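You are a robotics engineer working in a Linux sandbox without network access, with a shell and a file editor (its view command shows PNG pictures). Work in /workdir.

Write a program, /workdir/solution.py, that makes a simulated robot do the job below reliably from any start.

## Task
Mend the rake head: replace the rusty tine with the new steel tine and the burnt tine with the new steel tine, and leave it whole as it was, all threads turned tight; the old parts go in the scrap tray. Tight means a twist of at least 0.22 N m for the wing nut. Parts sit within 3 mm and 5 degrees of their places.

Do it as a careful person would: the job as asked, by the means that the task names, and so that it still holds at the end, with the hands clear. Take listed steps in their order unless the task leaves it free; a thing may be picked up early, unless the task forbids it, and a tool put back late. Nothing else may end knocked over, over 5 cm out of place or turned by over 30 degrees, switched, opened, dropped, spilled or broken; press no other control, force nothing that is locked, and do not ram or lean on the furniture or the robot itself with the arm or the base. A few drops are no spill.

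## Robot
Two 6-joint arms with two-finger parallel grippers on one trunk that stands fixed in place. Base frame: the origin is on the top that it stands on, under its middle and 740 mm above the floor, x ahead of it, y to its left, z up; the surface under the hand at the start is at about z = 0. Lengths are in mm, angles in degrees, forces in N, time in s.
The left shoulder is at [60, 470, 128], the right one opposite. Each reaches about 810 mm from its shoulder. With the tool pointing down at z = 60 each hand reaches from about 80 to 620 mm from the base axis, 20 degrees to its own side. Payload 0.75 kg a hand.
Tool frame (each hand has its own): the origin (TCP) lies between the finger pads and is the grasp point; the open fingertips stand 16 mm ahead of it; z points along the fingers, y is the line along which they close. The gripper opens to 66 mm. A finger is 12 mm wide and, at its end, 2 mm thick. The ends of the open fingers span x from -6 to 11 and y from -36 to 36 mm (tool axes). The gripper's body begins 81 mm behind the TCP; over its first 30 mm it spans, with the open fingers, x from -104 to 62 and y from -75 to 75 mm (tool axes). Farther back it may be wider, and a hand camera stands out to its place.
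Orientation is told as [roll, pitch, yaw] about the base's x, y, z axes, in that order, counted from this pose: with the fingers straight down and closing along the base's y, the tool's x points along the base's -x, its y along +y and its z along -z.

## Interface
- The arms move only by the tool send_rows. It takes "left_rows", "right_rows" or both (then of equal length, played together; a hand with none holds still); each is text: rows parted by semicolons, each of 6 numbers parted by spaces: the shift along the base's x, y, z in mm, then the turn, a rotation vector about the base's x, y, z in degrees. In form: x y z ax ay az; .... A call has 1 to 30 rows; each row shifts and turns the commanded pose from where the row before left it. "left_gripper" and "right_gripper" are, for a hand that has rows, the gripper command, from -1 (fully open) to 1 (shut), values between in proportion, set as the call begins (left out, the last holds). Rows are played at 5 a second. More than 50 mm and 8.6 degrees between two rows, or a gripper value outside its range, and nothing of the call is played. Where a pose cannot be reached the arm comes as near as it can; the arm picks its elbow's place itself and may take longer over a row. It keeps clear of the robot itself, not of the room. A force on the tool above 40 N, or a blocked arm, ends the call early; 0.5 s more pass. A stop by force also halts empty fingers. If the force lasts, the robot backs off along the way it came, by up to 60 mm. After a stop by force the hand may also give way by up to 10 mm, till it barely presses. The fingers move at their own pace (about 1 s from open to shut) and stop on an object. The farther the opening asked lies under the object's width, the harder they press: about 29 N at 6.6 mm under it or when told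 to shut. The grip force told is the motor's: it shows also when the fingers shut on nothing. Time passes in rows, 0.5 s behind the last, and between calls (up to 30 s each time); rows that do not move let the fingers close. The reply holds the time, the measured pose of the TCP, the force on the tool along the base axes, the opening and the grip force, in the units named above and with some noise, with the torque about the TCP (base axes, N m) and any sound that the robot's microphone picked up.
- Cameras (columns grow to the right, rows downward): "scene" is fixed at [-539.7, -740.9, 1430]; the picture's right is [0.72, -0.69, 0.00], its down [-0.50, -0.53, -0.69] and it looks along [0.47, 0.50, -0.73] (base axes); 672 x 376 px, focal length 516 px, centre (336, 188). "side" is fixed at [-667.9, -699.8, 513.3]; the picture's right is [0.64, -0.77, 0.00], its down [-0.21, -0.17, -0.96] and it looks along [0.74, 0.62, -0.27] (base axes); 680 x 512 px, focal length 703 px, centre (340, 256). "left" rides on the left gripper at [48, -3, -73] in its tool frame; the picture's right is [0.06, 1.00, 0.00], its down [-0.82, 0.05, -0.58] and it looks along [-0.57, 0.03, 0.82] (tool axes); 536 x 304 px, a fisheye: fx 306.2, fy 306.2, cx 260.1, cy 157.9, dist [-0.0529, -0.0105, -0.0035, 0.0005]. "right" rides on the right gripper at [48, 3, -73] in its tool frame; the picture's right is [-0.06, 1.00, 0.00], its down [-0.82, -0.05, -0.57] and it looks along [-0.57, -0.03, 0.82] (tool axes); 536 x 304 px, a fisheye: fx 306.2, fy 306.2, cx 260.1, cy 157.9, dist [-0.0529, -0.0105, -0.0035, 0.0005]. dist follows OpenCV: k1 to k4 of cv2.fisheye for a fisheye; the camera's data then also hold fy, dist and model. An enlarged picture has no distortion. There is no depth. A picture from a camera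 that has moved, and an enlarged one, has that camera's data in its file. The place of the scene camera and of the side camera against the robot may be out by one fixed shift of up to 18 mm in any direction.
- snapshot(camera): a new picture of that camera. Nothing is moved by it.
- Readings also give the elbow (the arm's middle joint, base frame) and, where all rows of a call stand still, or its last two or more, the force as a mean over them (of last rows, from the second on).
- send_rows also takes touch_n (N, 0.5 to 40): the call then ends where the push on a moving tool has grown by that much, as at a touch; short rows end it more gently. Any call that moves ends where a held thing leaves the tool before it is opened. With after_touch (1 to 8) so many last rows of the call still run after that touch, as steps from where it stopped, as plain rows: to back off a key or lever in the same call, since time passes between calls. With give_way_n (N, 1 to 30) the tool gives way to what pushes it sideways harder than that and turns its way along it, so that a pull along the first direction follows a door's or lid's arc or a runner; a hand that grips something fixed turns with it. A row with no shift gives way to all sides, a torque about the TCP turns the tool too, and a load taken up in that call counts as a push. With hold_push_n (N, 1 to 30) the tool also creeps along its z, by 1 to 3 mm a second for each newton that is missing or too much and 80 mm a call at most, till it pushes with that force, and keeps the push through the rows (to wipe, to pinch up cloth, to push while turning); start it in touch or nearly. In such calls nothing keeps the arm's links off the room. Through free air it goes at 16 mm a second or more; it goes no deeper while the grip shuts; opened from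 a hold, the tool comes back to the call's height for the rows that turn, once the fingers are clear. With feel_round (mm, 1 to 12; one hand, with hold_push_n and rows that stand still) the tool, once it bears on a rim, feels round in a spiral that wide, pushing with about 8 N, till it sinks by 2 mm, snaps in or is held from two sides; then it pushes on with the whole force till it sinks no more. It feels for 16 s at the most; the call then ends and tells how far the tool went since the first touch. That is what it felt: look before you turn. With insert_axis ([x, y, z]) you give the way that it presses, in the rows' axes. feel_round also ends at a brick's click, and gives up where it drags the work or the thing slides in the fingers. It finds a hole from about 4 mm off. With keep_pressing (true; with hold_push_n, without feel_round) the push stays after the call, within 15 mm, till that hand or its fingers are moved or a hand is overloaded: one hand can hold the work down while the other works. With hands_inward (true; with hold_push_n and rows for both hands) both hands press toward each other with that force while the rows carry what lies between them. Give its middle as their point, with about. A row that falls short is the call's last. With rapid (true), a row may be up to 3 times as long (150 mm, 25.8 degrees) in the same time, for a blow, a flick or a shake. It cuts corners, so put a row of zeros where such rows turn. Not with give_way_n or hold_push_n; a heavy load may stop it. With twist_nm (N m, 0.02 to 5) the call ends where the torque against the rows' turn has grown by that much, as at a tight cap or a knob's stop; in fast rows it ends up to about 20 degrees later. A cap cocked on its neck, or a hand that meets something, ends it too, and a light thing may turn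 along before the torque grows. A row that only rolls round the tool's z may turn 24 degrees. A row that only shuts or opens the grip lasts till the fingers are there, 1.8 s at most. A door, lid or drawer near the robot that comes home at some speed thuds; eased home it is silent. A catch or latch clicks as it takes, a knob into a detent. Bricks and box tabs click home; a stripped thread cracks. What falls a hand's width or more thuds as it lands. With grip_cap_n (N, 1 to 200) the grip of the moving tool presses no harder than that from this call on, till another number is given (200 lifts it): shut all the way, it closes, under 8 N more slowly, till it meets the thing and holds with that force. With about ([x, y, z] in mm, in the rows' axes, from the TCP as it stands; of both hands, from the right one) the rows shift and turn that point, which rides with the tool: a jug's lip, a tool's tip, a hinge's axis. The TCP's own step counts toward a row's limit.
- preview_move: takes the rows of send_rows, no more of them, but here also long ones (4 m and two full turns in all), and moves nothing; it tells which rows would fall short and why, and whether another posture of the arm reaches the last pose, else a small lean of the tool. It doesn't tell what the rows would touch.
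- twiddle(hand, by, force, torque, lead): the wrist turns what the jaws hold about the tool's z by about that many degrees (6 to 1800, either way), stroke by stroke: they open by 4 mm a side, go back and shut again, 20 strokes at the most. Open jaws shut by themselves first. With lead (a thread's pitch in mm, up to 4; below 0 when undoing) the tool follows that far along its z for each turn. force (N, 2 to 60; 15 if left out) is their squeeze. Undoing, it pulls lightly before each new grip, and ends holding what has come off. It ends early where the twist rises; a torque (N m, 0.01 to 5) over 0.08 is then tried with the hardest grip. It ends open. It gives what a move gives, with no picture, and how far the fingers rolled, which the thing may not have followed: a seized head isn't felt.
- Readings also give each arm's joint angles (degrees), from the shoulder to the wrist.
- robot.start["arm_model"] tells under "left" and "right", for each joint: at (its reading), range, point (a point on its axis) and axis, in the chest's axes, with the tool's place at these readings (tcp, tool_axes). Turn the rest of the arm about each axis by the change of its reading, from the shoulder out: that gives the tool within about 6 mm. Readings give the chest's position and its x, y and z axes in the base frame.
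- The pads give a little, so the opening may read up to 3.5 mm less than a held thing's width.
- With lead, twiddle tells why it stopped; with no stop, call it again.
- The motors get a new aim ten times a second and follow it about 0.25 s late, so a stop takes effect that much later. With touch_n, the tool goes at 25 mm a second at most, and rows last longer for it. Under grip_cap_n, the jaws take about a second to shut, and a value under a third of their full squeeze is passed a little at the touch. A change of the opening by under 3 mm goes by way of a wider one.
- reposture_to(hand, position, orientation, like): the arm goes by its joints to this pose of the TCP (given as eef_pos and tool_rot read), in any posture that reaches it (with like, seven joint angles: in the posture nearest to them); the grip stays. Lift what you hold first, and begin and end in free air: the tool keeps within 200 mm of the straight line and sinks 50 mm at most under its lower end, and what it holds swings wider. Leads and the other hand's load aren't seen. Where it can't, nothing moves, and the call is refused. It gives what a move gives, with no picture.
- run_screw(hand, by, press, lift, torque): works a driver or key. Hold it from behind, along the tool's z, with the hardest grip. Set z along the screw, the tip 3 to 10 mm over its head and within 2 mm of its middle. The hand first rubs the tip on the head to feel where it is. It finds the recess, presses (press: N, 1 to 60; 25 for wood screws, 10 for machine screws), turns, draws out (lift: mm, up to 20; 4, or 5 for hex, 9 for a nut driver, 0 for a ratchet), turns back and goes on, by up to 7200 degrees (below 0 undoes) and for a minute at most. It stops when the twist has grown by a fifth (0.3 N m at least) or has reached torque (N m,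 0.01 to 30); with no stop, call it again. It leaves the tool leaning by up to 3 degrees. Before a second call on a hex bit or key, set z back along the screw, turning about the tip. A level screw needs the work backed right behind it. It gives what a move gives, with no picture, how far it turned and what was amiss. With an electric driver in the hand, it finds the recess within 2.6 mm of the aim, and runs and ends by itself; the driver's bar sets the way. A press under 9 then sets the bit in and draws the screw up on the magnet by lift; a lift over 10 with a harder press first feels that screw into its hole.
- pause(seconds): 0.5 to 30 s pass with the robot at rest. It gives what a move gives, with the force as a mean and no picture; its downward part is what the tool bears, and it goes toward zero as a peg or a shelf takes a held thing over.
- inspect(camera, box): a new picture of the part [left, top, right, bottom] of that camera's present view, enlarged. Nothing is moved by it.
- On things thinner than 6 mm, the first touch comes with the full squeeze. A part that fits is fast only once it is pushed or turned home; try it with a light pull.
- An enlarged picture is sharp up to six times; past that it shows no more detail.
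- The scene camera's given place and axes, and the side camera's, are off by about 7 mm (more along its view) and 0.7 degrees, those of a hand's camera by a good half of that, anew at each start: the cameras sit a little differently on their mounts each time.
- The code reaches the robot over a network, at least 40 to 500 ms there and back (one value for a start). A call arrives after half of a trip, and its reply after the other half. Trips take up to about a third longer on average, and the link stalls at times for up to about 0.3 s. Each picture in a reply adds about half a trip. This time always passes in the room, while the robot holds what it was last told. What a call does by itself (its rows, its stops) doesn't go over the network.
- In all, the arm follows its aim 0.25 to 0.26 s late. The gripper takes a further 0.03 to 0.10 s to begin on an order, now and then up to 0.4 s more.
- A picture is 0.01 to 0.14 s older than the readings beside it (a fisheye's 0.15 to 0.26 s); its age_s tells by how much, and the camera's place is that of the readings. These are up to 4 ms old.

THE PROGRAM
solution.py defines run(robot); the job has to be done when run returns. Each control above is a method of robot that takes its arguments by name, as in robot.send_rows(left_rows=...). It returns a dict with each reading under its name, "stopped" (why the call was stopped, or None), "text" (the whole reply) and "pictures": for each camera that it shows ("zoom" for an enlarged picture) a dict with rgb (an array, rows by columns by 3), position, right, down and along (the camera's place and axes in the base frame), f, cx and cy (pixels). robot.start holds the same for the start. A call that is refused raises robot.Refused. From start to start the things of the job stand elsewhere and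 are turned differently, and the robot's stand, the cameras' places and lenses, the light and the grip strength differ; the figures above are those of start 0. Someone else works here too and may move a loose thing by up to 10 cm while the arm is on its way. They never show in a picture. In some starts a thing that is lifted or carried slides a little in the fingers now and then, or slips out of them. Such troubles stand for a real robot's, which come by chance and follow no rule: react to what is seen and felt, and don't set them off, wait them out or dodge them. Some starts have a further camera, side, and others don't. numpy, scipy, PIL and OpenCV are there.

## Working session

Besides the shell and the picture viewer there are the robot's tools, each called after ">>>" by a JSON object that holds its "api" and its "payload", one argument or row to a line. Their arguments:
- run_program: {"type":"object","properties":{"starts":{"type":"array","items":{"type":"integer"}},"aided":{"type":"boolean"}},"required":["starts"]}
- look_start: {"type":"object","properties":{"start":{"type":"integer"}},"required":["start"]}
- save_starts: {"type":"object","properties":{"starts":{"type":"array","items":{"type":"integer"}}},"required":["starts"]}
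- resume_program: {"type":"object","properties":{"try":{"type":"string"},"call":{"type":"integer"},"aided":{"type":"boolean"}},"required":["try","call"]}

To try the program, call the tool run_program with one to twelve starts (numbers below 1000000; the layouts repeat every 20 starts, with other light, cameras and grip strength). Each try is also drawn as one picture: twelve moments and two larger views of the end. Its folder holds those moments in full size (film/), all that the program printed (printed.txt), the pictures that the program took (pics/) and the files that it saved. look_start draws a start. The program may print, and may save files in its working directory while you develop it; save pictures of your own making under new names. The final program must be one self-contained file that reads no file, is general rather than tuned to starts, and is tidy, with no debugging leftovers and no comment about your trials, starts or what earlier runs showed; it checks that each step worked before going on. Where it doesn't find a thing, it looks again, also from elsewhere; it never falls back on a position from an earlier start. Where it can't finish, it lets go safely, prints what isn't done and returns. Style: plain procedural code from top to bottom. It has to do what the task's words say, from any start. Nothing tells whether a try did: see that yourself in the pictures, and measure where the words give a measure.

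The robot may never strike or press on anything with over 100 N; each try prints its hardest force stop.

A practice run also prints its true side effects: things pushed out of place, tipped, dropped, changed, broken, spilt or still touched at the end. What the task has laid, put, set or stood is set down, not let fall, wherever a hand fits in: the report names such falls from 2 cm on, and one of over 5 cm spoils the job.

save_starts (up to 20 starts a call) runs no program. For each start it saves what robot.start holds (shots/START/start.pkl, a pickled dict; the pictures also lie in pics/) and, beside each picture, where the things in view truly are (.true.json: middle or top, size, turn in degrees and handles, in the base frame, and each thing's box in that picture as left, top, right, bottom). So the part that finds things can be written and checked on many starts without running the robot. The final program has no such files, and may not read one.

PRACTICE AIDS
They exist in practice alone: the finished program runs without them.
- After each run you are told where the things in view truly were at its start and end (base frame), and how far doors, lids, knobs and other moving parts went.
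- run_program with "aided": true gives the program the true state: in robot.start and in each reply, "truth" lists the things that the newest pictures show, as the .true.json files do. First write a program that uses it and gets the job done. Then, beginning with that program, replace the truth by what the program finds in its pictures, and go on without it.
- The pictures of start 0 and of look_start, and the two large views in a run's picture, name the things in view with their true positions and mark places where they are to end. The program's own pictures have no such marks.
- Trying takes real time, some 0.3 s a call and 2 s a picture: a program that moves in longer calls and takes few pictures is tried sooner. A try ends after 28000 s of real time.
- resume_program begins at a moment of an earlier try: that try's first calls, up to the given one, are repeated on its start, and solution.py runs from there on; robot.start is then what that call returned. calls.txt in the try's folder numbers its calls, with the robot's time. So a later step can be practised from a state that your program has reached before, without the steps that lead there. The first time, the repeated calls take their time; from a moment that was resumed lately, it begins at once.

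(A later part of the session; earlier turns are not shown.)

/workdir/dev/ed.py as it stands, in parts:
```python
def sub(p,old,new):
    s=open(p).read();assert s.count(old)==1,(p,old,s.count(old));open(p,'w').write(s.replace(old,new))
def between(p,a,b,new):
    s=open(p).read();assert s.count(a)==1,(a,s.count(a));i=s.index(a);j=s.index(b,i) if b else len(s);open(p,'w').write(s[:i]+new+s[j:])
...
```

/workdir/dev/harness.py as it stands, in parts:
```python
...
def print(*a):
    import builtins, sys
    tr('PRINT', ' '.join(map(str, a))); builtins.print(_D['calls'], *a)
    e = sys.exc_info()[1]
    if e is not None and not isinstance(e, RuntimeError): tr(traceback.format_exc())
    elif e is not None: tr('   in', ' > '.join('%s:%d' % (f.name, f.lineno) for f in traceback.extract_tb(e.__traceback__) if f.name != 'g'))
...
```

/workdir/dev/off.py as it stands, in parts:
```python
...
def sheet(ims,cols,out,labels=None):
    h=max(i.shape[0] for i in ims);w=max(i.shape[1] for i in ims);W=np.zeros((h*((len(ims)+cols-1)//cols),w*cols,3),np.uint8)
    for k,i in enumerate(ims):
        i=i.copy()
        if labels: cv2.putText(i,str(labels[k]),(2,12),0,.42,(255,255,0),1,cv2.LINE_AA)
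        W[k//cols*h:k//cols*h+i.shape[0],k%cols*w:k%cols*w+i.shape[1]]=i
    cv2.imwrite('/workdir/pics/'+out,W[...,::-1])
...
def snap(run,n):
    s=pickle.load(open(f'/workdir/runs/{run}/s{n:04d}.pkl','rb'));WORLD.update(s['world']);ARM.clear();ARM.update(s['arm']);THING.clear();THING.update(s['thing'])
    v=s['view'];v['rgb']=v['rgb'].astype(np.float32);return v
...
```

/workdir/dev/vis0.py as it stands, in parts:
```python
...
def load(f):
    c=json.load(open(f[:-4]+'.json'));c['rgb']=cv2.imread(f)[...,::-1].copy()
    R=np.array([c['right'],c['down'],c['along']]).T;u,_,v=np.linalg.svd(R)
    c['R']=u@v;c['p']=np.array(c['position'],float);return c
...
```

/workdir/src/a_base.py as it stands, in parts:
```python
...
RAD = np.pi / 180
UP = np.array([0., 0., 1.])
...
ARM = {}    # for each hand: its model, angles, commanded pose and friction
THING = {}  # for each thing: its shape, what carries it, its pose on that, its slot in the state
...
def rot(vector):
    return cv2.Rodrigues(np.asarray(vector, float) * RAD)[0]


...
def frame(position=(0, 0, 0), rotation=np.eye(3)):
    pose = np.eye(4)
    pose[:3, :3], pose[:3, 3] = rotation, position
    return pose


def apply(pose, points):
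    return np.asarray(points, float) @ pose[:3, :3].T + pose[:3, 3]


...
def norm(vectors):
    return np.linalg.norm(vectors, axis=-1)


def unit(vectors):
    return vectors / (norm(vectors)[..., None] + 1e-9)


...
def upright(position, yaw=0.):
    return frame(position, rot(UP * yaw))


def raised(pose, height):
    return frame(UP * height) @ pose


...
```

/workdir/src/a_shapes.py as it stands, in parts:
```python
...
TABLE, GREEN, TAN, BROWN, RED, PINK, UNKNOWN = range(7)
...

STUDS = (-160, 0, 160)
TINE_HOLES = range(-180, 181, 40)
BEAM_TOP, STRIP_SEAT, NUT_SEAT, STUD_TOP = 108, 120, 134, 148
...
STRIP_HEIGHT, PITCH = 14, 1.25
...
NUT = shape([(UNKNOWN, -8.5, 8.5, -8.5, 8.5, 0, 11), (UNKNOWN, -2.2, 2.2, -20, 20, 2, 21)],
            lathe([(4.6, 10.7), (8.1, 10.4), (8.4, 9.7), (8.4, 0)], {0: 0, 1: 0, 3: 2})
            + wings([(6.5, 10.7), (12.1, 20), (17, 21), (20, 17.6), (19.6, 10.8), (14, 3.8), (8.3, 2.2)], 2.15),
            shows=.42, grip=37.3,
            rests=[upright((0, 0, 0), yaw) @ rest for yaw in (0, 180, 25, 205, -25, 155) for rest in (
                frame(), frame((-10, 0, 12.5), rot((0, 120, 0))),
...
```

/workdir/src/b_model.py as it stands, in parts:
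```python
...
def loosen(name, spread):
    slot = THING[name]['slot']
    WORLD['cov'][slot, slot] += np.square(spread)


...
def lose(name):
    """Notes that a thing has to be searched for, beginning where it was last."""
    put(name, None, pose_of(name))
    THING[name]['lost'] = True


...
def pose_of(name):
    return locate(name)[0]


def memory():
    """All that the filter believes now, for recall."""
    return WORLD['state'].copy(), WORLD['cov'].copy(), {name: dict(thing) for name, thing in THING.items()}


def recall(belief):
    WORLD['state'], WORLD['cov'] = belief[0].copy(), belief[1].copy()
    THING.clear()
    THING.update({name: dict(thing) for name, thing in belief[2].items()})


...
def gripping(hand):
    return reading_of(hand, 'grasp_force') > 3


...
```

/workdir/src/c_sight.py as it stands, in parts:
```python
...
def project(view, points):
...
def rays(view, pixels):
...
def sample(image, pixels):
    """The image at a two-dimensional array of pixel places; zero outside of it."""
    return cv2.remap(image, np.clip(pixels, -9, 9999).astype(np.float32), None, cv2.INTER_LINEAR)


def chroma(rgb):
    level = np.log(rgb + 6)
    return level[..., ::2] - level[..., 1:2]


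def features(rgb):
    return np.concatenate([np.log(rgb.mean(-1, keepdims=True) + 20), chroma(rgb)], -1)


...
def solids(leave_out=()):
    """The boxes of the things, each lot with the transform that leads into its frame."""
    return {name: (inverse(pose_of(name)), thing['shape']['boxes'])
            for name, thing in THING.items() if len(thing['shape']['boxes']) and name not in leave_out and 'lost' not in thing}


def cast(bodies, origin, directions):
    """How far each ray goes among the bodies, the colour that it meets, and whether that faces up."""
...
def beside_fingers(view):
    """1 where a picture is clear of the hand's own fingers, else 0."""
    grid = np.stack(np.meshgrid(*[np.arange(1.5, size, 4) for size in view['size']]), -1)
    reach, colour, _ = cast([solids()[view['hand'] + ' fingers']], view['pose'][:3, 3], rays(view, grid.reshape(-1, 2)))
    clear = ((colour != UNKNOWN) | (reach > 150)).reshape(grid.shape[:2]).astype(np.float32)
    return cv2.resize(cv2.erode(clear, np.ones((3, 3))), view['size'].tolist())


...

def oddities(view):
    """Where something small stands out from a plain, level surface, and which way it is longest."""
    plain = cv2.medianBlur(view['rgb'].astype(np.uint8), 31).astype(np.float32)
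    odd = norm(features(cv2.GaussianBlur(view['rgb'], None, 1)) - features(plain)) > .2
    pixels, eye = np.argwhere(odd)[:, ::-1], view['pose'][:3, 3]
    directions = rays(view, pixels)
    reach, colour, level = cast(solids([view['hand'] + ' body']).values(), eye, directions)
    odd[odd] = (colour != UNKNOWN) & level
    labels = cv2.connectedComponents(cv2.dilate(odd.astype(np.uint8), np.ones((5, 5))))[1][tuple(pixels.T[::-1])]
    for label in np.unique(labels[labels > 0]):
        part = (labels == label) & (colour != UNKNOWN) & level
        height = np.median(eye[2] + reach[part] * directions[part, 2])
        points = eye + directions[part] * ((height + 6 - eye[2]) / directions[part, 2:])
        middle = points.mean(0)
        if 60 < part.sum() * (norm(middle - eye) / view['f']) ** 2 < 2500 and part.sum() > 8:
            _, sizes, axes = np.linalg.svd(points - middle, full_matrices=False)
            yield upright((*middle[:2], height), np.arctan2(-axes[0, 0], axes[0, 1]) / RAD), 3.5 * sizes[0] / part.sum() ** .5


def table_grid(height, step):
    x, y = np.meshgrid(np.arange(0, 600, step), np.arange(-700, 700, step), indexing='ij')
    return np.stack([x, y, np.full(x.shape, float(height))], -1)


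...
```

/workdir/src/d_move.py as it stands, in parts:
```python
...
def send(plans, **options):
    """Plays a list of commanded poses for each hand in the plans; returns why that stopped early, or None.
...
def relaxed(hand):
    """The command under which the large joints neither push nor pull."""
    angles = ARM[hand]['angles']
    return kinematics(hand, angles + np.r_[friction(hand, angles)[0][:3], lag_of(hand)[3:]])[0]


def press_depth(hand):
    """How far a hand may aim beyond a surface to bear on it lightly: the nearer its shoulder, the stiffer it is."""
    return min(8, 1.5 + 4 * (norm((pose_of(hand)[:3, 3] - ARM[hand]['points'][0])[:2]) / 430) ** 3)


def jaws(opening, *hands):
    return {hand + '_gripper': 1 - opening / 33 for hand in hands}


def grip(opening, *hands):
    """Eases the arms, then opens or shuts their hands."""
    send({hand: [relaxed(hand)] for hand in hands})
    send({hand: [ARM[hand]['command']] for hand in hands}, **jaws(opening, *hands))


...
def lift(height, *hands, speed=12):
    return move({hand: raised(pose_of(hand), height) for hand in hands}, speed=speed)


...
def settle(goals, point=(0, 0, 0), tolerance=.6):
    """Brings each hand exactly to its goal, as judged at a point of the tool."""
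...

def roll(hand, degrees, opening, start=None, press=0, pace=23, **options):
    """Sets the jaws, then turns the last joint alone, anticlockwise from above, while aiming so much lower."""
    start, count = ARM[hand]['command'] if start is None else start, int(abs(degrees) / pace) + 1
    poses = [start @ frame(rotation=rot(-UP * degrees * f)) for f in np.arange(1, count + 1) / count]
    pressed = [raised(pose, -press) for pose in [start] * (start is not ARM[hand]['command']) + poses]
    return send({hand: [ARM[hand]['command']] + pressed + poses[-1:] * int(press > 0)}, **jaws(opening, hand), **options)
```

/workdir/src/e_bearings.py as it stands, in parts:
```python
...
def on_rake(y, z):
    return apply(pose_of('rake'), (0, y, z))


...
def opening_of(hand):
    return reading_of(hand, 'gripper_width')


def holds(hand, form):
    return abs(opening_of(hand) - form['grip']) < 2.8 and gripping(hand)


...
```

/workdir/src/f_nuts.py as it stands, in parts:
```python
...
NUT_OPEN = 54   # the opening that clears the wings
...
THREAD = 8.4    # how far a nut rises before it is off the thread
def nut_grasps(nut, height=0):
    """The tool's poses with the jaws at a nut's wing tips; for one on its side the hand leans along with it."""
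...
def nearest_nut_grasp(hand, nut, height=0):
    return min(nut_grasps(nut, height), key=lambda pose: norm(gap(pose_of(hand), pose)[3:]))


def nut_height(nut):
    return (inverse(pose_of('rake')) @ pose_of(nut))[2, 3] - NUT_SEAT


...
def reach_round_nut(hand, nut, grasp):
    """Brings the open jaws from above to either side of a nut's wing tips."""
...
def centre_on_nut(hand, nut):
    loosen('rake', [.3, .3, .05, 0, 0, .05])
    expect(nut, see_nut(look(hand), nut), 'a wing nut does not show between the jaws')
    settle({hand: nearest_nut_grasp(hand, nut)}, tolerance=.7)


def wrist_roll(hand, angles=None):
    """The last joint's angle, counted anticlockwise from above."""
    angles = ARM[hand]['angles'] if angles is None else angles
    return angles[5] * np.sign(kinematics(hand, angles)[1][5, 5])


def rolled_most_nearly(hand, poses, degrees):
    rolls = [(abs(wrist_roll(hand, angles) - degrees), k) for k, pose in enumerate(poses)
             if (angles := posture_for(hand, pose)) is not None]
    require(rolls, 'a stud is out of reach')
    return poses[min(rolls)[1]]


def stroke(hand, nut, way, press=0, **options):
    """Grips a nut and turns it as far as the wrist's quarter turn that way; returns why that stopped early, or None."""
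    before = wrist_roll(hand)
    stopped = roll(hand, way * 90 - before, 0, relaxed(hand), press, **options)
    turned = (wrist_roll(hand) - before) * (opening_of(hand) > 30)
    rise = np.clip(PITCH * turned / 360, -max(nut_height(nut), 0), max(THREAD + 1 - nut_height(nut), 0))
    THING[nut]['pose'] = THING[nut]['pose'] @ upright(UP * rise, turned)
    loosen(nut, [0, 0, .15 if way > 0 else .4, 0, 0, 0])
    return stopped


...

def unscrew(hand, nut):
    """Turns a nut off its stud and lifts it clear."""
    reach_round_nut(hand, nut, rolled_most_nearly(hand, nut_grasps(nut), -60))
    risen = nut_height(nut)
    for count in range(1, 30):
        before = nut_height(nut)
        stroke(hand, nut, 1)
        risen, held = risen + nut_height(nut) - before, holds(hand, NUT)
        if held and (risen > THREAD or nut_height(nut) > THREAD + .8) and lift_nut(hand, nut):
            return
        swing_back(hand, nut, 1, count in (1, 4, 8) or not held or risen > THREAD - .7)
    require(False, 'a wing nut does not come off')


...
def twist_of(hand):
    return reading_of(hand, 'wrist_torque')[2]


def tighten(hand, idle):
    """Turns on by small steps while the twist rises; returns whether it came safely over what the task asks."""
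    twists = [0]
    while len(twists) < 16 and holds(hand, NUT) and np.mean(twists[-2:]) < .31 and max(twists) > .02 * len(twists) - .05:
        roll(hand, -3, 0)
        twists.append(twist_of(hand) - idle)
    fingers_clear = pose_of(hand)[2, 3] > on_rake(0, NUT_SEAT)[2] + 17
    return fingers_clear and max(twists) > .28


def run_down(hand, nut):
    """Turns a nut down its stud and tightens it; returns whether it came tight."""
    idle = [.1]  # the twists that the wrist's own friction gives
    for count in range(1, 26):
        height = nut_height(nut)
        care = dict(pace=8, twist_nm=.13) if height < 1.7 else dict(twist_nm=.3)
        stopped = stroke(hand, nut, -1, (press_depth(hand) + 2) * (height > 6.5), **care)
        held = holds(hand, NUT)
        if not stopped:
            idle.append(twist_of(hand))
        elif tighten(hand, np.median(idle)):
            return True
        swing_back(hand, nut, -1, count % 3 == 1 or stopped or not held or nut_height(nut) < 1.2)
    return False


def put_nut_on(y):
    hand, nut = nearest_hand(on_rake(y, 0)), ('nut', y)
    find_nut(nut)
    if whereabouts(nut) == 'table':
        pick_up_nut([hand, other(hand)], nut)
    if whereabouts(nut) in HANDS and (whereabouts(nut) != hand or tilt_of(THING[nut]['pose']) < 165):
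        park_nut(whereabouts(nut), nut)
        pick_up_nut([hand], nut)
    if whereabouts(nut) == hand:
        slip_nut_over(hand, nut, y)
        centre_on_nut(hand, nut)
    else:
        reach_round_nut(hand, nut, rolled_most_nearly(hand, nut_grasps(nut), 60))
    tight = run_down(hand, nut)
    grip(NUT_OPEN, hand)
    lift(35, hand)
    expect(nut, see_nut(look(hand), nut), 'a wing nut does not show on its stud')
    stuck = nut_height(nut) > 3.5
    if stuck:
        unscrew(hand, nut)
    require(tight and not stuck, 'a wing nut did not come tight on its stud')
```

```bash
cd /workdir/dev; cat ed.py; cat t19.py; ls *.py; grep -c "find_again" ../runs/*/trace.txt | grep -v ":0"; grep -c "pick_up_tine" ../runs/*/trace.txt | grep -v ":0"; grep -m3 -h "spot.*NUT" ../runs/017_start1*/trace.txt | cut -c1-110
```

```text
def sub(p,old,new):
    s=open(p).read();assert s.count(old)==1,(p,old,s.count(old));open(p,'w').write(s.replace(old,new))
def between(p,a,b,new):
    s=open(p).read();assert s.count(a)==1,(a,s.count(a));i=s.index(a);j=s.index(b,i) if b else len(s);open(p,'w').write(s[:i]+new+s[j:])
S,M,C,D,E,F,G,H,Y=['/workdir/src/'+n+'.py' for n in 'a_shapes b_model c_sight d_move e_bearings f_nuts g_strip h_tines y_run'.split()]
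import pickle,sys,numpy as np
L=pickle.load(open(f'/workdir/runs/{sys.argv[1]}/log.pkl','rb'))
for e in L:
    if int(sys.argv[2])<=e['n']<=int(sys.argv[3]):
        T=[t for t in e['r'].get('truth',[]) if any(k in t['name'] for k in sys.argv[4:])]
        if T: print(e['n'],e['name'],' | '.join('%s %s y%s t%s'%(t['name'],t['centre'],t.get('yaw'),t.get('tilt')) for t in T))
base.py
cal.py
e1.py
e10.py
e11.py
e12.py
e13.py
e2.py
e3.py
e4.py
e5.py
e6.py
e7.py
e8.py
e9.py
ed.py
fing.py
fr.py
fr2.py
fr3.py
fr4.py
geo.py
harness.py
kin.py
lib1.py
off.py
plot.py
pnp.py
reach.py
st.py
t1.py
t10.py
t11.py
t12.py
t13.py
t14.py
t15.py
t16.py
t17.py
t18.py
t19.py
t2.py
t20.py
t21.py
t22.py
t23.py
t24.py
t25.py
t26.py
t27.py
t3.py
t30.py
t31.py
t4.py
t5.py
t6.py
t7.py
t8.py
t9.py
v.py
vis0.py
x_hang.py
x_tine.py
../runs/014_start44/trace.txt:1
../runs/015_start65/trace.txt:1
../runs/016_start87/trace.txt:1
../runs/017_start104/trace.txt:1
../runs/017_start107/trace.txt:1
../runs/015_start60/trace.txt:1
../runs/015_start65/trace.txt:2
../runs/017_start104/trace.txt:2
   9   spot view9 NUT FOUND 0.57 of 1 <313.2 -54.0 133.6 y0.6 t0.0> shift [ 0.22  0.34 -0.36] [-0.    0.   -0.
  14   spot view14 NUT FOUND 0.56 of 1 <313.8 -54.2 133.0 y1.0 t0.0> shift [ 0.69 -0.49 -0.98] [ 0.   -0.    0
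  19   spot view19 NUT FOUND 0.60 of 1 <312.6 -53.6 134.7 y147.0 t0.0> shift [0.62 0.18 0.21] [ 0.    0.   -0.
   7   spot view7 NUT FOUND 0.52 of 6 <313.4 -156.6 133.1 y0.1 t0.0> shift [ 0.4  -0.12 -0.86] [-0.   -0.   -0
  12   spot view12 NUT FOUND 0.50 of 6 <314.3 -155.9 133.0 y0.7 t0.0> shift [ 0.69 -0.17 -0.95] [ 0.   -0.    
  17   spot view17 NUT FOUND 0.55 of 1 <315.5 -156.5 133.9 y140.0 t0.0> shift [ 0.08  0.21 -0.58] [ 0.    0.  
   7   spot view7 NUT FOUND 0.56 of 1 <305.0 -11.5 134.2 y0.2 t0.0> shift [0.1  0.3  0.15] [0.   0.   0.23]
  14   spot view14 NUT FOUND 0.57 of 1 <305.3 -9.7 135.3 y-0.5 t0.0> shift [-0.2   0.28  1.3 ] [ 0.    0.   -0
  23   spot view23 NUT FOUND 0.62 of 1 <305.3 -10.2 134.3 y148.9 t0.0> shift [-0.26  0.07 -0.24] [-0.    0.   
   7   spot view7 NUT FOUND 0.51 of 6 <251.7 -8.9 134.3 y0.4 t0.0> shift [-0.29 -0.17  0.27] [-0.    0.    0.1
  12   spot view12 NUT FOUND 0.53 of 1 <252.0 -8.9 133.9 y0.2 t0.0> shift [ 0.26  0.16 -0.11] [ 0.    0.   -0.
  19   spot view19 NUT FOUND 0.56 of 1 <251.8 -9.0 134.0 y157.4 t0.0> shift [-0.35 -0.71 -0.53] [0.   0.   0.7
```

```bash
cd /workdir; cp -r src src_bak17; cd dev; python3 - <<'E'
from ed import *
between(D,'def roll(hand',None,'''def roll(hand, degrees, opening, press=0, pace=23, **options):
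    """Sets the jaws, then turns the last joint alone, anticlockwise from above, while aiming so much lower."""
    start, count = ARM[hand]['command'], int(abs(degrees) / pace) + 1
    poses = [start @ frame(rotation=rot(-UP * degrees * f)) for f in np.linspace(0, 1, count + 1)]
    pressed = [start, *(raised(pose, -press) for pose in poses), poses[-1]]
    return send({hand: pressed if press else poses}, **jaws(opening, hand), **options)


''')
between(F,'def stroke(hand','def unscrew','''def reach_round_stud(hand, nut, way):
    """Brings the open jaws round a nut on its stud, with the wrist wound up for turning it that way."""
    reach_round_nut(hand, nut, rolled_most_nearly(hand, nut_grasps(nut), -60 * way))


def stroke(hand, nut, way, **options):
    """Grips a nut and turns it as far as the wrist's quarter turn that way; returns why that stopped early, or None."""
    send({hand: [relaxed(hand)]})
    before = wrist_roll(hand)
    stopped = roll(hand, way * max(90 - way * before, 5), 0, **options)
    turned = (wrist_roll(hand) - before) * (opening_of(hand) > 30)
    rise = np.clip(PITCH * turned / 360, -max(nut_height(nut), 0), max(THREAD + 1 - nut_height(nut), 0))
    THING[nut]['pose'] = THING[nut]['pose'] @ upright(UP * rise, turned)
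    loosen(nut, [0, 0, .15 if way > 0 else .4, 0, 0, 0])
    return stopped


def swing_back(hand, nut, way, look_again):
    """Opens the jaws, turns them back by half a turn if the wrist allows that, and centres them on the nut anew.

    Jaws that have slipped off the wing tips come down on the nut afresh.
    """
    if not holds(hand, NUT):
        grip(NUT_OPEN, hand)
        lift(35, hand)
        return reach_round_stud(hand, nut, way)
    roll(hand, -way * 180 * (way * wrist_roll(hand) > 20), NUT_OPEN)
    if look_again:
        centre_on_nut(hand, nut)
    else:
        settle({hand: nearest_nut_grasp(hand, nut)}, tolerance=1.8)


''')
sub(F,'''    reach_round_nut(hand, nut, rolled_most_nearly(hand, nut_grasps(nut), -60))
''','''    reach_round_stud(hand, nut, 1)
''')
sub(F,'''        risen, held = risen + nut_height(nut) - before, holds(hand, NUT)
        if held and (risen''','''        risen += nut_height(nut) - before
        if holds(hand, NUT) and (risen''')
sub(F,"count in (1, 4, 8) or not held or risen","count in (1, 4, 8) or risen")
sub(F,"reach_round_nut(hand, nut, rolled_most_nearly(hand, nut_grasps(nut), 60))","reach_round_stud(hand, nut, -1)")
between(F,'def tighten','def put_nut_on','''def tighten(hand, idle):
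    """Turns on by small steps while the twist rises; returns whether it came safely over what the task asks."""
    twists = [0]
    while holds(hand, NUT) and np.mean(twists[-2:]) < .31 and max(.02 * len(twists) - .05, max(twists) - .12) < max(twists[-2:]):
        roll(hand, -3, 0)
        twists.append(twist_of(hand) - idle)
    fingers_clear = pose_of(hand)[2, 3] > on_rake(0, NUT_SEAT)[2] + 17
    return fingers_clear and max(twists) > .27


def run_down(hand, nut):
    """Turns a nut down its stud and tightens it; returns whether it came tight."""
    idle, near = [.1], False  # the twists that the wrist's own friction gives
    for count in range(1, 26):
        near = near or nut_height(nut) < 1.7
        care = dict(pace=8, twist_nm=.13) if near else dict(twist_nm=.3)
        stopped = stroke(hand, nut, -1, press=(press_depth(hand) + 2) * (nut_height(nut) > 6.5), **care)
        if stopped and tighten(hand, np.median(idle)):
            return True
        if stopped or not holds(hand, NUT):
            near = True
        elif not near:
            idle.append(twist_of(hand))
        swing_back(hand, nut, -1, count % 3 == 1 or near)
    return False


''')
E
grep -n "roll(" ../src/*.py; cat x_tine.py | head -60; sed -n 1,60p t5.py
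```

```text
../src/d_move.py:278:def roll(hand, degrees, opening, press=0, pace=23, **options):
../src/f_nuts.py:68:def wrist_roll(hand, angles=None):
../src/f_nuts.py:75:    rolls = [(abs(wrist_roll(hand, angles) - degrees), k) for k, pose in enumerate(poses)
../src/f_nuts.py:89:    before = wrist_roll(hand)
../src/f_nuts.py:90:    stopped = roll(hand, way * max(90 - way * before, 5), 0, **options)
../src/f_nuts.py:91:    turned = (wrist_roll(hand) - before) * (opening_of(hand) > 30)
../src/f_nuts.py:107:    roll(hand, -way * 180 * (way * wrist_roll(hand) > 20), NUT_OPEN)
../src/f_nuts.py:214:            roll(hand, degrees, 0)
../src/f_nuts.py:227:        roll(hand, -3, 0)

def tine_test():
    hand, name = 'left', 'new tine'
    yaw, lean = stance_at(hand, -20, 12)
    take_from_block(hand, name, lean, yaw)
    see_held_tine(look(hand), name)
    see_held_tine(take(hand, apply(pose_of(name), (0, 0, -40)), 200), name)
    travel(hand, carried_to(hand, name, upright(on_rake(60, NUT_SEAT + TINE_LENGTH + 12), yaw)))
    see_held_tine(look(hand), name)
    take(hand, apply(pose_of(name), (0, 0, -70)), 130)
    note('tray', TRAY, None, upright((pose_of('stand')[0, 3] - 150, 215, -4)))
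    lay_in_tray(hand, name, 0)

def run(robot):
    set_up(robot)
    survey()
    tine_test()
# kinematic dry run: perfect robot, perfect sight, to catch plain errors and planning failures
from off import *
import off,traceback
g=off.__dict__
class Fake:
    def __init__(s,st): s.start=pickle.load(open(f'/workdir/shots/{st}/start.pkl','rb'));s.r=dict(s.start);s.n=0;s.rows=0;s.tw=0
    def send_rows(s,**k):
      r=dict(s.r,stopped=None);s.n+=1
      for h in HANDS:
        if h+'_rows' not in k: continue
        T=ARM[h]['command'].copy();q=ARM[h]['angles'];c=q
        for row in k[h+'_rows'].split(';'):
            v=np.array(row.split(),float);s.rows+=1
            assert norm(v[:3])<=50 and (norm(v[3:])<=8.6 or (norm(v[3:])<=24 and norm(np.cross(unit(v[3:]),T[:3,2]))<.01)),v
            T=frame(T[:3,3]+v[:3],rot(v[3:])@T[:3,:3]);c=angles_for(h,T,c);assert c is not None and (c>ARM[h]['limits'][:,0]).all() and (c<ARM[h]['limits'][:,1]).all(),c
            aim=c-[0,-.3,.5,0,-1.7,.3];band=np.array([.25,.8,.5,.1,.3,.2]);q=np.clip(q,aim-band,aim+band)
        T=kinematics(h,q)[0]
        r[h+'_eef_pos']=T[:3,3];r[h+'_tool_rot']=Rotation.from_matrix(T[:3,:3]@DOWN).as_euler('xyz',degrees=True);r[h+'_joint angles']=np.insert(q,2,0)
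        if h+'_gripper' in k:
            w=33*(1-k[h+'_gripper']);o=s.r[h+'_gripper_width'];r[h+'_gripper_width']=w if w>1 else {54:37.5,46:28.5,28:12}.get(round(o),o);r[h+'_grasp_force']=0 if w>1 else 29
        if 'twist_nm' in k:
            s.tw+=1
            if s.tw%4==0: r['stopped']='the torque grew'
        r[h+'_wrist_torque']=[0,0,.1 if 'twist_nm' in k else .5]
      s.r=r;return r
def setup(st,x0,y0,yaw=0):
    f=Fake(st);set_up(f)
    note('stand',STAND,None,upright((x0,y0,0),yaw));note('rake',RAKE,'stand',frame());note('strip',STRIP,'rake',frame((0,0,120)))
    for y in STUDS: note(('nut',y),NUT,'rake',frame((0,y,134)))
    note('tray',TRAY,None,pose_of('stand')@frame((0,-365,0)));note('block',BLOCK,None,pose_of('stand')@frame((0,346,0)));return f
def fake_view(h,*a,**k): return dict(hand=h,good=True,share={'block':1},pose=pose_of(h+' camera'))
g.update(take=fake_view,look=fake_view,pinpoint=lambda v,f,start,*a,**k:(.6,start),anchor=lambda *a,**k:True,find_tray=lambda *a,**k:True,fit=lambda *a,**k:True,share_in=lambda *a:1.,survey=lambda:[travel(h,pointing_down((190,220*side_of(h),315))) for h in HANDS],set_up=lambda r:None)
def hc():
    for h in HANDS: look_down_on(h,on_rake(100*side_of(h),0),250)
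    return {y:np.array({-20:[150,80,40],-100:[30,30,30]}.get(y,[120,120,120]),float) for y in TINE_HOLES}
g['head_colours']=hc
_sht=see_held_tine
def sht(h,name,floor=-1):
    return fake_view(h)
g['see_held_tine']=sht
def pr(*a):
    print(*a); e=sys.exc_info()[1]
    if e is not None:
        import builtins; builtins.print(''.join(traceback.format_exc().splitlines(True)[-14:])); raise SystemExit
import builtins
print=builtins.print
g['print']=pr
PL=[];_pn=park_nut
def pn(h,n): _pn(h,n);PL.append(pose_of(n)[:2,3].round().tolist())
g['park_nut']=pn
_rd=run_down
def rd(h,n):
    r=_rd(h,n);note(n,NUT,'rake',frame((0,n[1],NUT_SEAT)));return r
g['run_down']=rd
if __name__=='__main__':
  for st,x0,y0 in [(0,310,100),(4,310,0),(5,260,100),(6,260,50),(7,310,150),(11,260,0),(14,260,150)][int(sys.argv[1]):int(sys.argv[2])]:
    f=setup(st,x0,y0);t=time.time()
    print(x0,y0);PL.clear()
    try: off.run(f);print('ok',f.n,f.rows,round(time.time()-t),PL)
    except SystemExit: pass
```

```bash
cd /workdir/dev; python3 - <<'E'
import pickle
L=pickle.load(open('/workdir/runs/017_start104/log.pkl','rb'))
for t in L[330]['r']['truth']: print({k:v for k,v in t.items() if k!='box'})
E
grep -E "====|find_again|PRINT|pick_up" ../runs/015_start6[05]/trace.txt | cut -c1-140; cat x_hang.py
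```

```text
{'name': 'steel tine', 'centre': [311.0, 180.0, 72.0], 'size': [13.0, 13.0, 97.0], 'yaw': -90.0, 'tilt': 0, 'foot_top_z': [23.0, 120.0]}
{'name': 'steel tine', 'centre': [311.0, 139.0, 72.0], 'size': [13.0, 13.0, 97.0], 'yaw': -90.0, 'tilt': 0, 'foot_top_z': [23.0, 120.0]}
{'name': 'steel tine', 'centre': [311.0, 99.0, 72.0], 'size': [13.0, 13.0, 97.0], 'yaw': -90.0, 'tilt': 0, 'foot_top_z': [23.0, 120.0]}
{'name': 'steel tine', 'centre': [310.0, 60.0, 72.0], 'size': [13.0, 13.0, 97.0], 'yaw': -90.0, 'tilt': 0, 'foot_top_z': [23.0, 120.0]}
{'name': 'steel tine', 'centre': [310.0, 19.0, 72.0], 'size': [13.0, 13.0, 97.0], 'yaw': -90.0, 'tilt': 0, 'foot_top_z': [23.0, 120.0]}
{'name': 'steel tine', 'centre': [286.0, 374.0, 79.0], 'size': [13.0, 13.0, 97.0], 'yaw': -90.0, 'tilt': 1, 'foot_top_z': [30.0, 127.0]}
{'name': 'steel tine', 'centre': [310.0, -60.0, 72.0], 'size': [13.0, 13.0, 97.0], 'yaw': -89.0, 'tilt': 0, 'foot_top_z': [23.0, 120.0]}
{'name': 'steel tine', 'centre': [310.0, -20.0, 72.0], 'size': [13.0, 13.0, 97.0], 'yaw': -90.0, 'tilt': 0, 'foot_top_z': [23.0, 120.0]}
{'name': 'steel tine', 'centre': [310.0, -140.0, 72.0], 'size': [13.0, 13.0, 97.0], 'yaw': -90.0, 'tilt': 0, 'foot_top_z': [23.0, 120.0]}
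{'name': 'steel tine', 'centre': [310.0, -180.0, 72.0], 'size': [13.0, 13.0, 97.0], 'yaw': -90.0, 'tilt': 0, 'foot_top_z': [23.0, 120.0]}
{'name': 'keeper strip', 'centre': [184.0, 2.0, 7.0], 'size': [410.0, 30.0, 14.0], 'yaw': -90.0, 'tilt': 0, 'foot_top_z': [0.0, 14.0]}
{'name': 'wing nut', 'centre': [113.0, 234.0, 11.0], 'size': [40.0, 17.0, 21.0], 'yaw': 179.0, 'tilt': 0, 'foot_top_z': [0.0, 21.0]}
{'name': 'wing nut', 'centre': [99.0, 160.0, 11.0], 'size': [40.0, 17.0, 21.0], 'yaw': 179.0, 'tilt': 0, 'foot_top_z': [0.0, 21.0]}
{'name': 'wing nut', 'centre': [130.0, -255.0, 11.0], 'size': [40.0, 17.0, 21.0], 'yaw': 148.0, 'tilt': 0, 'foot_top_z': [0.0, 21.0]}
{'name': 'rusty tine', 'centre': [342.0, -370.0, 9.0], 'size': [13.0, 13.0, 97.0], 'yaw': -90.0, 'tilt': 88, 'foot_top_z': [0.0, 17.0]}
{'name': 'burnt tine', 'centre': [339.0, -384.0, 16.0], 'size': [13.0, 13.0, 97.0], 'yaw': 127.0, 'tilt': 96, 'foot_top_z': [2.0, 29.0]}
../runs/015_start60/trace.txt:   0 ==== step 1 survey clock 0 real 0
../runs/015_start60/trace.txt:  31 pick_up_tine [left] first new tine
../runs/015_start60/trace.txt:  66 ==== step 2 empty_hands clock 131 real 216
../runs/015_start60/trace.txt:  70 ==== step 3 withdraw clock 136 real 221
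../runs/015_start60/trace.txt:  73 PRINT Not done: replacing the rusty tine, replacing the burnt tine, putting the keeper strip back, tighte
../runs/015_start65/trace.txt:   0 ==== step 1 survey clock 0 real 0
../runs/015_start65/trace.txt:  29 pick_up_tine [left] first new tine
../runs/015_start65/trace.txt:  75 find_again first new tine [14]
../runs/015_start65/trace.txt:  78 pick_up_tine [left] first new tine
../runs/015_start65/trace.txt:  88 ==== step 2 empty_hands clock 180 real 299
../runs/015_start65/trace.txt:  93 ==== step 3 withdraw clock 186 real 303
../runs/015_start65/trace.txt:  96 PRINT Not done: replacing the rusty tine, replacing the burnt tine, putting the keeper strip back, tighte

def _truth(tag):
    look('left')
    for t in _D['log'][-1]['r'].get('truth', []):
        if 'tine' in t['name'] and abs(t['centre'][2] - 72) > 2 and abs(t['centre'][2] - 79) > 1: tr('TRUTH', tag, str({k: v for k, v in t.items() if k in ('centre', 'yaw', 'tilt')}), pose_of('left'), _hs('left'))
def _exp():
    h, n = 'left', 'first new tine'
    choose_new_tine(h, n); draw_tine(h, n, 0); see_held_tine(look(h), n)
    lay_tine_aside(h, n); _truth('laid')
    try: pick_up_tine([h], n)
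    except RuntimeError as e: tr('ERR', str(e))
    _truth('picked')
    for cap in (8, 4, 2.5, 1.5, 1):
        r = send({h: [ARM[h]['command']] * 6}, grip_cap_n=cap); tr('cap', str(cap), str(reading_of(h, 'grasp_force'))); _truth('cap')
        r = send({h: [ARM[h]['command']] * 3}, grip_cap_n=200); _truth('firm')
    travel(h, pointing_down((150, 150, 230), -90)); see_held_tine(look(h), n)
    grip(28, h); regain_footing(); _truth('dropped'); find_tine(n); tr('found', pose_of(n))
    pick_up_tine([h], n); _truth('picked')
def mend(to_do):
    attempt(survey); _exp()
```

```bash
cd /workdir/dev; cat > t32.py <<'E'
from off import *
import off,os
def cases(runs):
    for run in runs:
        for f in sorted(glob.glob(f'/workdir/runs/{run}/s[0-9]*.pkl')):
            n=int(os.path.basename(f)[1:5]); v=snap(run,n)
            if v['dist'] is None or pose_of(v['hand'])[2,3]<190 or gripping(v['hand']): continue
            v['pose']=pose_of(v['hand']+' camera')
            for name,t in list(THING.items()):
                if 'rests' in t['shape'] and t['on'] in (None,'tray') and 'lost' not in t and pose_of(name)[2,3]<30:
                    tine=t['shape']['label']=='TINE'
                    P=apply(pose_of(name),[(0,0,-z) for z in range(3,80,4)] if tine else [(0,y,z) for y,z in ((-17,19),(-13,18),(-6,10.5),(6,10.5),(13,18),(17,19))])
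                    px=project(v,P)
                    if (px>10).all() and (px<v['size']-10).all() and sample(beside_fingers(v),px[None]).min()>.5 and (cast(solids([name,v['hand']+' body']).values(),v['pose'][:3,3],unit(P-v['pose'][:3,3]))[0]>norm(P-v['pose'][:3,3])-5).all():
                        yield run,n,v,name,P
if __name__=='__main__':
  ims=[];lab=[]
  for run,n,v,name,P in cases(sys.argv[1:]):
    px=project(v,P);c=np.median(sample(cv2.GaussianBlur(v['rgb'],None,1),px[None])[0],0)
    bg=cv2.medianBlur(v['rgb'].astype(np.uint8),31).astype(np.float32);b=np.median(sample(bg,px[None])[0],0)
    print(run,n,name,'d%.0f'%norm(P[0]-v['pose'][:3,3]),c.round(),chroma(c),'bg',b.round(),chroma(b))
    m=px.mean(0).astype(int);im=cv2.copyMakeBorder(v['rgb'].astype(np.uint8),60,60,60,60,0)[m[1]:m[1]+120,m[0]:m[0]+120]
    ims.append(cv2.resize(im,None,fx=1.6,fy=1.6));lab.append(run[-3:]+' %d'%n)
  sheet(ims[::max(1,len(ims)//48)],10,'a.png',lab[::max(1,len(ims)//48)])
E
python3 t32.py 017_start100 017_start104 017_start107 017_start114 015_start60 015_start65 | cut -c1-150 | awk 'NR%2==1 || /tine/' | head -70
```

```text
017_start100 139 ('nut', 0) d383 [133. 138. 146.] [-0.04  0.05] bg [111. 124. 139.] [-0.11  0.11]
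017_start100 278 rusty tine d283 [115.  55.  34.] [ 0.69 -0.41] bg [135.  67.  53.] [ 0.66 -0.21]
017_start100 313 rusty tine d382 [142.  70.  40.] [ 0.66 -0.52] bg [128.  63.  53.] [ 0.66 -0.16]
017_start100 335 burnt tine d281 [46. 33. 38.] [0.29 0.12] bg [100.  54.  52.] [ 0.57 -0.03]
017_start104 141 ('nut', 0) d372 [ 96. 107. 116.] [-0.11  0.07] bg [116. 130. 140.] [-0.11  0.07]
017_start104 274 rusty tine d283 [131.  64.  38.] [ 0.67 -0.46] bg [123.  56.  44.] [ 0.73 -0.23]
017_start104 305 rusty tine d391 [148.  78.  46.] [ 0.61 -0.48] bg [118.  53.  44.] [ 0.75 -0.17]
017_start104 329 rusty tine d390 [80. 36. 28.] [ 0.73 -0.19] bg [88. 38. 31.] [ 0.77 -0.17]
017_start104 348 rusty tine d388 [91. 41. 35.] [ 0.72 -0.14] bg [97. 43. 36.] [ 0.74 -0.17]
017_start107 269 rusty tine d277 [157.  90.  60.] [ 0.53 -0.38] bg [142.  74.  62.] [ 0.61 -0.16]
017_start107 299 rusty tine d380 [150.  80.  48.] [ 0.59 -0.47] bg [156.  80.  67.] [ 0.63 -0.16]
017_start107 326 burnt tine d277 [55. 43. 45.] [0.23 0.05] bg [123.  72.  68.] [ 0.5  -0.05]
017_start107 544 ('nut', 0) d405 [101. 111. 117.] [-0.09  0.05] bg [116. 135. 149.] [-0.14  0.09]
017_start107 582 ('nut', 160) d414 [ 81.  93. 102.] [-0.13  0.09] bg [ 98. 119. 135.] [-0.18  0.12]
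017_start107 612 rusty tine d352 [125.  63.  51.] [ 0.64 -0.2 ] bg [143.  78.  66.] [ 0.58 -0.15]
017_start107 612 burnt tine d345 [55. 40. 44.] [0.27 0.08] bg [135.  78.  74.] [ 0.51 -0.06]
017_start107 615 ('nut', 160) d415 [ 85. 101. 116.] [-0.17  0.13] bg [106. 128. 144.] [-0.18  0.12]
017_start107 631 ('nut', 160) d415 [ 99. 110. 117.] [-0.1   0.06] bg [106. 128. 144.] [-0.18  0.12]
017_start114 272 rusty tine d274 [116.  56.  34.] [ 0.67 -0.45] bg [110.  55.  45.] [ 0.64 -0.18]
017_start114 301 rusty tine d373 [127.  64.  37.] [ 0.63 -0.49] bg [115.  54.  47.] [ 0.7  -0.12]
017_start114 324 burnt tine d274 [43. 36. 41.] [0.16 0.12] bg [98. 60. 62.] [0.45 0.02]
017_start114 758 ('nut', 0) d419 [ 86.  96. 109.] [-0.1   0.11] bg [ 87. 106. 126.] [-0.19  0.17]
015_start60 30 first new tine d279 [191. 191. 192.] [-0.  0.] bg [ 97. 110. 120.] [-0.12  0.08]
015_start60 31 first new tine d279 [187. 187. 188.] [0.   0.01] bg [ 98. 112. 122.] [-0.13  0.09]
015_start65 28 first new tine d282 [141. 142. 145.] [-0.01  0.02] bg [ 84.  95. 104.] [-0.12  0.09]
015_start65 29 first new tine d289 [176. 176. 179.] [-0.    0.02] bg [ 92. 104. 115.] [-0.12  0.09]
```

View /workdir/pics/a.png

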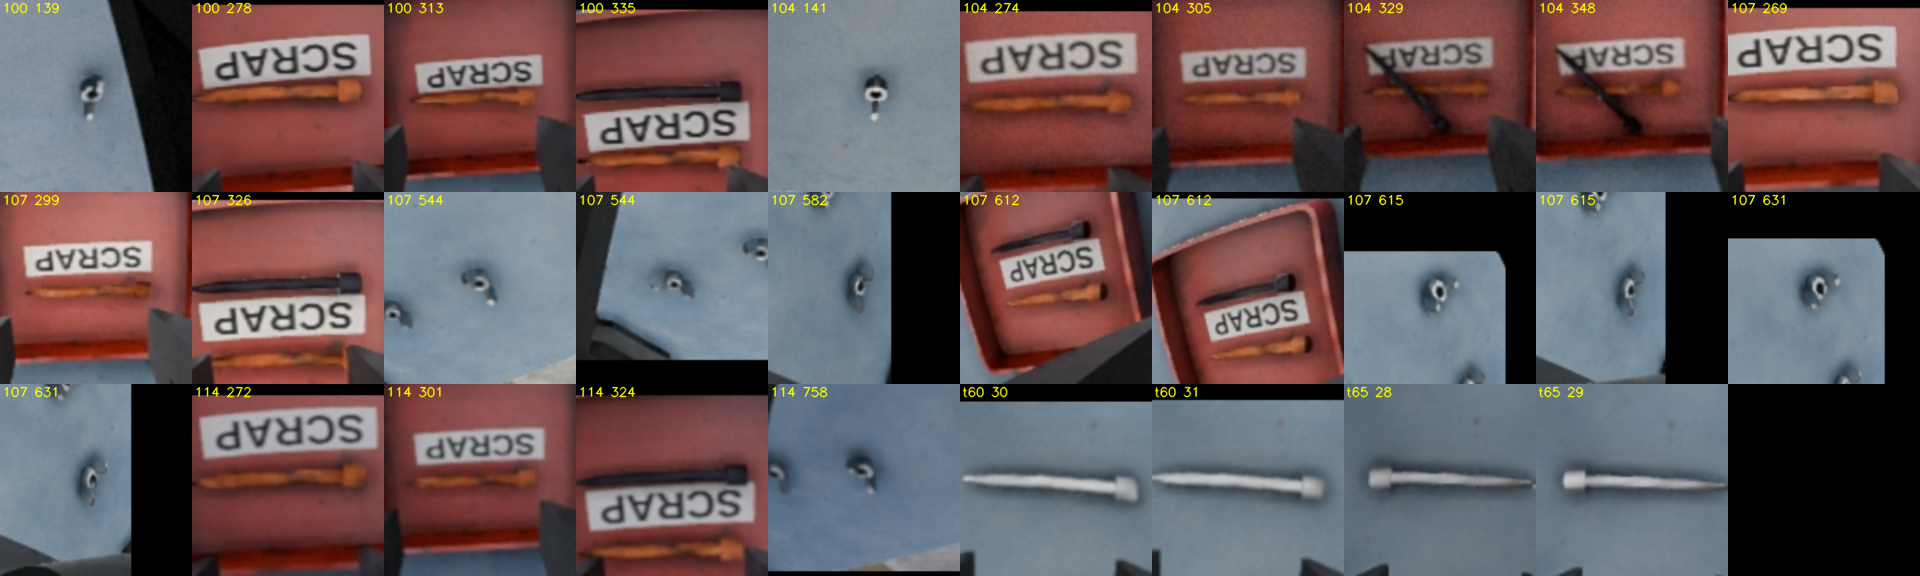

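```bash
cd /workdir/dev; python3 - <<'E'
from ed import *
sub(S,'''
STUDS = (-160''','''# What a small part looks like: log brightness and chroma, and how far each may be off.
STEEL, RUST, SOOT = np.array([[[4.9, -.04, .03], [1.2, .2, .2]], [[4.6, .62, -.48], [.7, .3, .22]], [[3.8, .1, .05], [.65, .45, .35]]])

STUDS = (-160''')
between(C,'def oddities','def table_grid','''def oddities(view, tint):
    """Where something small of a tint stands out from a plain, level surface: its place, heading, length and width."""
    plain = cv2.medianBlur(view['rgb'].astype(np.uint8), 31).astype(np.float32)
    feature = features(cv2.GaussianBlur(view['rgb'], None, 1))
    odd = (norm(feature - features(plain)) > .2) & (norm((feature - tint[0]) / tint[1]) < 1) & (beside_fingers(view) > .5)
    labels, eye = cv2.connectedComponents(cv2.dilate(odd.astype(np.uint8), np.ones((4, 4))))[1][odd], view['pose'][:3, 3]
    directions = rays(view, np.argwhere(odd)[:, ::-1])
    reach, colour, level = cast(solids([view['hand'] + ' body']).values(), eye, directions)
    for label in np.unique(labels):
        part = labels == label
        lying = part & (colour != UNKNOWN) & level
        if lying.sum() > max(8, part.sum() / 2):
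            height = np.median(eye[2] + reach[lying] * directions[lying, 2])
            points = eye + directions[part] * ((height + 6 - eye[2]) / directions[part, 2:])
            _, sizes, axes = np.linalg.svd(points - points.mean(0), full_matrices=False)
            yield upright((*points.mean(0)[:2], height), np.arctan2(-axes[0, 0], axes[0, 1]) / RAD), *3.5 * sizes[:2] / part.sum() ** .5


''')
E
cat > t33.py <<'E'
from t32 import *
TINT={'rusty tine':RUST,'burnt tine':SOOT}
def report(run,n,v,name,mid):
    form=THING[name]['shape'];before=memory();lose(name);t=time.time()
    length = np.ptp(form['hull'], axis=0).max()
    C=[(p,l,w) for p,l,w in oddities(v,TINT.get(name,STEEL)) if 0<p[0,3]<600 and .45*length<l<1.4*length and w<26]
    C.sort(key=lambda c:norm((c[0][:3,3]-mid)[:2]))
    hit=C and norm((C[0][0][:3,3]-mid)[:2])<15
    print(run,n,name,'HIT' if hit else 'MISS',' '.join('[%.0f %.0f z%.0f d%.0f l%.0f w%.0f]'%(*p[:3,3],norm((p[:3,3]-mid)[:2]),l,w) for p,l,w in C[:6]),len(C))
    recall(before)
for run,n,v,name,P in cases(sys.argv[1:]): report(run,n,v,name,P.mean(0))
v=snap('017_start104',331);v['pose']=pose_of('right camera');report('104',331,v,'burnt tine',np.array([346,-384,10]))
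v=snap('017_start104',329);v['pose']=pose_of('right camera');report('104',329,v,'burnt tine',np.array([346,-384,10]))
E
python3 t33.py 017_start100 017_start104 017_start107 017_start114 015_start60 015_start65 | cut -c1-250
```

```text
017_start100 139 ('nut', 0) HIT [103 157 z0 d3 l52 w16] [227 328 z0 d212 l30 w7] [404 -53 z0 d364 l45 w16] [350 449 z70 d383 l18 w3] [347 487 z70 d411 l22 w4] 5
017_start100 278 rusty tine HIT [337 -261 z0 d3 l97 w9] [288 81 z12 d343 l52 w7] 2
017_start100 313 rusty tine HIT [338 -262 z0 d3 l95 w10] 1
017_start100 335 burnt tine HIT [296 -259 z0 d3 l95 w8] [262 -31 z0 d228 l134 w4] [364 -591 z0 d341 l106 w5] 3
017_start104 141 ('nut', 0) HIT [107 150 z0 d7 l43 w18] [284 196 z100 d183 l22 w4] [323 -4 z134 d271 l25 w8] [357 338 z70 d310 l25 w3] [252 477 z0 d352 l45 w13] [421 -154 z0 d443 l37 w2] 6
017_start104 274 rusty tine HIT [350 -366 z0 d4 l99 w9] [326 -222 z100 d144 l57 w18] 2
017_start104 305 rusty tine HIT [351 -366 z0 d3 l97 w10] [313 -131 z12 d234 l129 w20] 2
017_start104 329 rusty tine MISS [348 -343 z0 d17 l50 w10] 1
017_start104 348 rusty tine HIT [349 -346 z0 d14 l59 w11] 1
017_start107 269 rusty tine HIT [332 -218 z0 d6 l95 w9] 1
017_start107 299 rusty tine HIT [334 -214 z0 d4 l93 w10] [299 159 z12 d371 l111 w8] 2
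017_start107 326 burnt tine HIT [286 -214 z0 d2 l95 w7] [300 -106 z0 d108 l68 w4] [338 -550 z0 d341 l92 w4] 3
017_start107 544 ('nut', 0) HIT [107 156 z0 d2 l44 w23] [241 -49 z0 d245 l21 w6] [365 193 z0 d262 l38 w14] [249 -133 z0 d321 l23 w4] 4
017_start107 544 ('nut', 160) MISS [365 193 z0 d252 l38 w14] [241 -49 z0 d320 l21 w6] [249 -133 z0 d401 l23 w4] 3
017_start107 582 ('nut', 160) HIT [118 250 z0 d4 l45 w24] [396 184 z0 d284 l31 w6] [382 116 z0 d294 l22 w10] [419 116 z0 d327 l24 w8] [373 -48 z0 d389 l21 w6] [372 -135 z0 d458 l26 w5] 7
017_start107 612 rusty tine HIT [335 -210 z0 d7 l92 w9] [298 181 z12 d393 l70 w4] 2
017_start107 612 burnt tine HIT [288 -209 z0 d4 l84 w8] [306 -134 z0 d80 l99 w15] [261 -39 z0 d175 l46 w4] 3
017_start107 615 ('nut', 0) MISS [384 116 z0 d280 l23 w17] [421 119 z0 d317 l19 w8] [374 -47 z0 d335 l22 w6] [379 -101 z0 d374 l24 w7] [370 -133 z0 d390 l25 w6] [597 362 z0 d533 l23 w4] 6
017_start107 615 ('nut', 160) MISS [384 116 z0 d295 l23 w17] [421 119 z0 d328 l19 w8] [374 -47 z0 d389 l22 w6] [379 -101 z0 d434 l24 w7] [370 -133 z0 d455 l25 w6] [597 362 z0 d491 l23 w4] 6
017_start107 631 ('nut', 0) MISS [381 110 z0 d279 l30 w16] [389 185 z0 d284 l47 w14] [418 114 z0 d315 l26 w8] [375 -49 z0 d337 l21 w5] [596 352 z0 d528 l19 w6] 5
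017_start107 631 ('nut', 160) MISS [389 185 z0 d276 l47 w14] [381 110 z0 d296 l30 w16] [418 114 z0 d327 l26 w8] [375 -49 z0 d391 l21 w5] [596 352 z0 d488 l19 w6] 5
017_start114 272 rusty tine HIT [285 -218 z0 d2 l98 w8] 1
017_start114 301 rusty tine HIT [285 -219 z0 d2 l96 w9] 1
017_start114 324 burnt tine HIT [240 -215 z0 d2 l94 w8] [252 -105 z0 d111 l75 w7] [302 -553 z0 d343 l82 w9] [322 -578 z0 d371 l78 w6] 4
017_start114 758 ('nut', 0) HIT [47 173 z0 d3 l32 w16] [190 -54 z0 d267 l23 w5] [312 194 z0 d267 l45 w17] [356 121 z0 d314 l50 w2] [214 -118 z0 d333 l43 w4] [187 -337 z0 d526 l32 w9] 6
015_start60 30 first new tine HIT [105 164 z0 d3 l91 w19] [257 154 z0 d154 l111 w8] [377 199 z0 d276 l80 w24] 3
015_start60 31 first new tine HIT [104 167 z0 d1 l89 w19] [256 158 z0 d154 l110 w8] [374 185 z0 d272 l117 w23] 3
015_start65 28 first new tine HIT [60 165 z0 d3 l84 w19] [212 178 z0 d151 l99 w11] [210 -172 z0 d370 l83 w24] 3
015_start65 29 first new tine HIT [61 166 z0 d1 l86 w19] [213 178 z0 d152 l101 w11] [212 -175 z0 d373 l87 w25] 3
104 331 burnt tine MISS [244 -361 z0 d104 l64 w5] [267 151 z0 d541 l45 w4] 2
104 329 burnt tine HIT [347 -385 z0 d2 l89 w9] [411 -35 z0 d355 l57 w14] 2
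```

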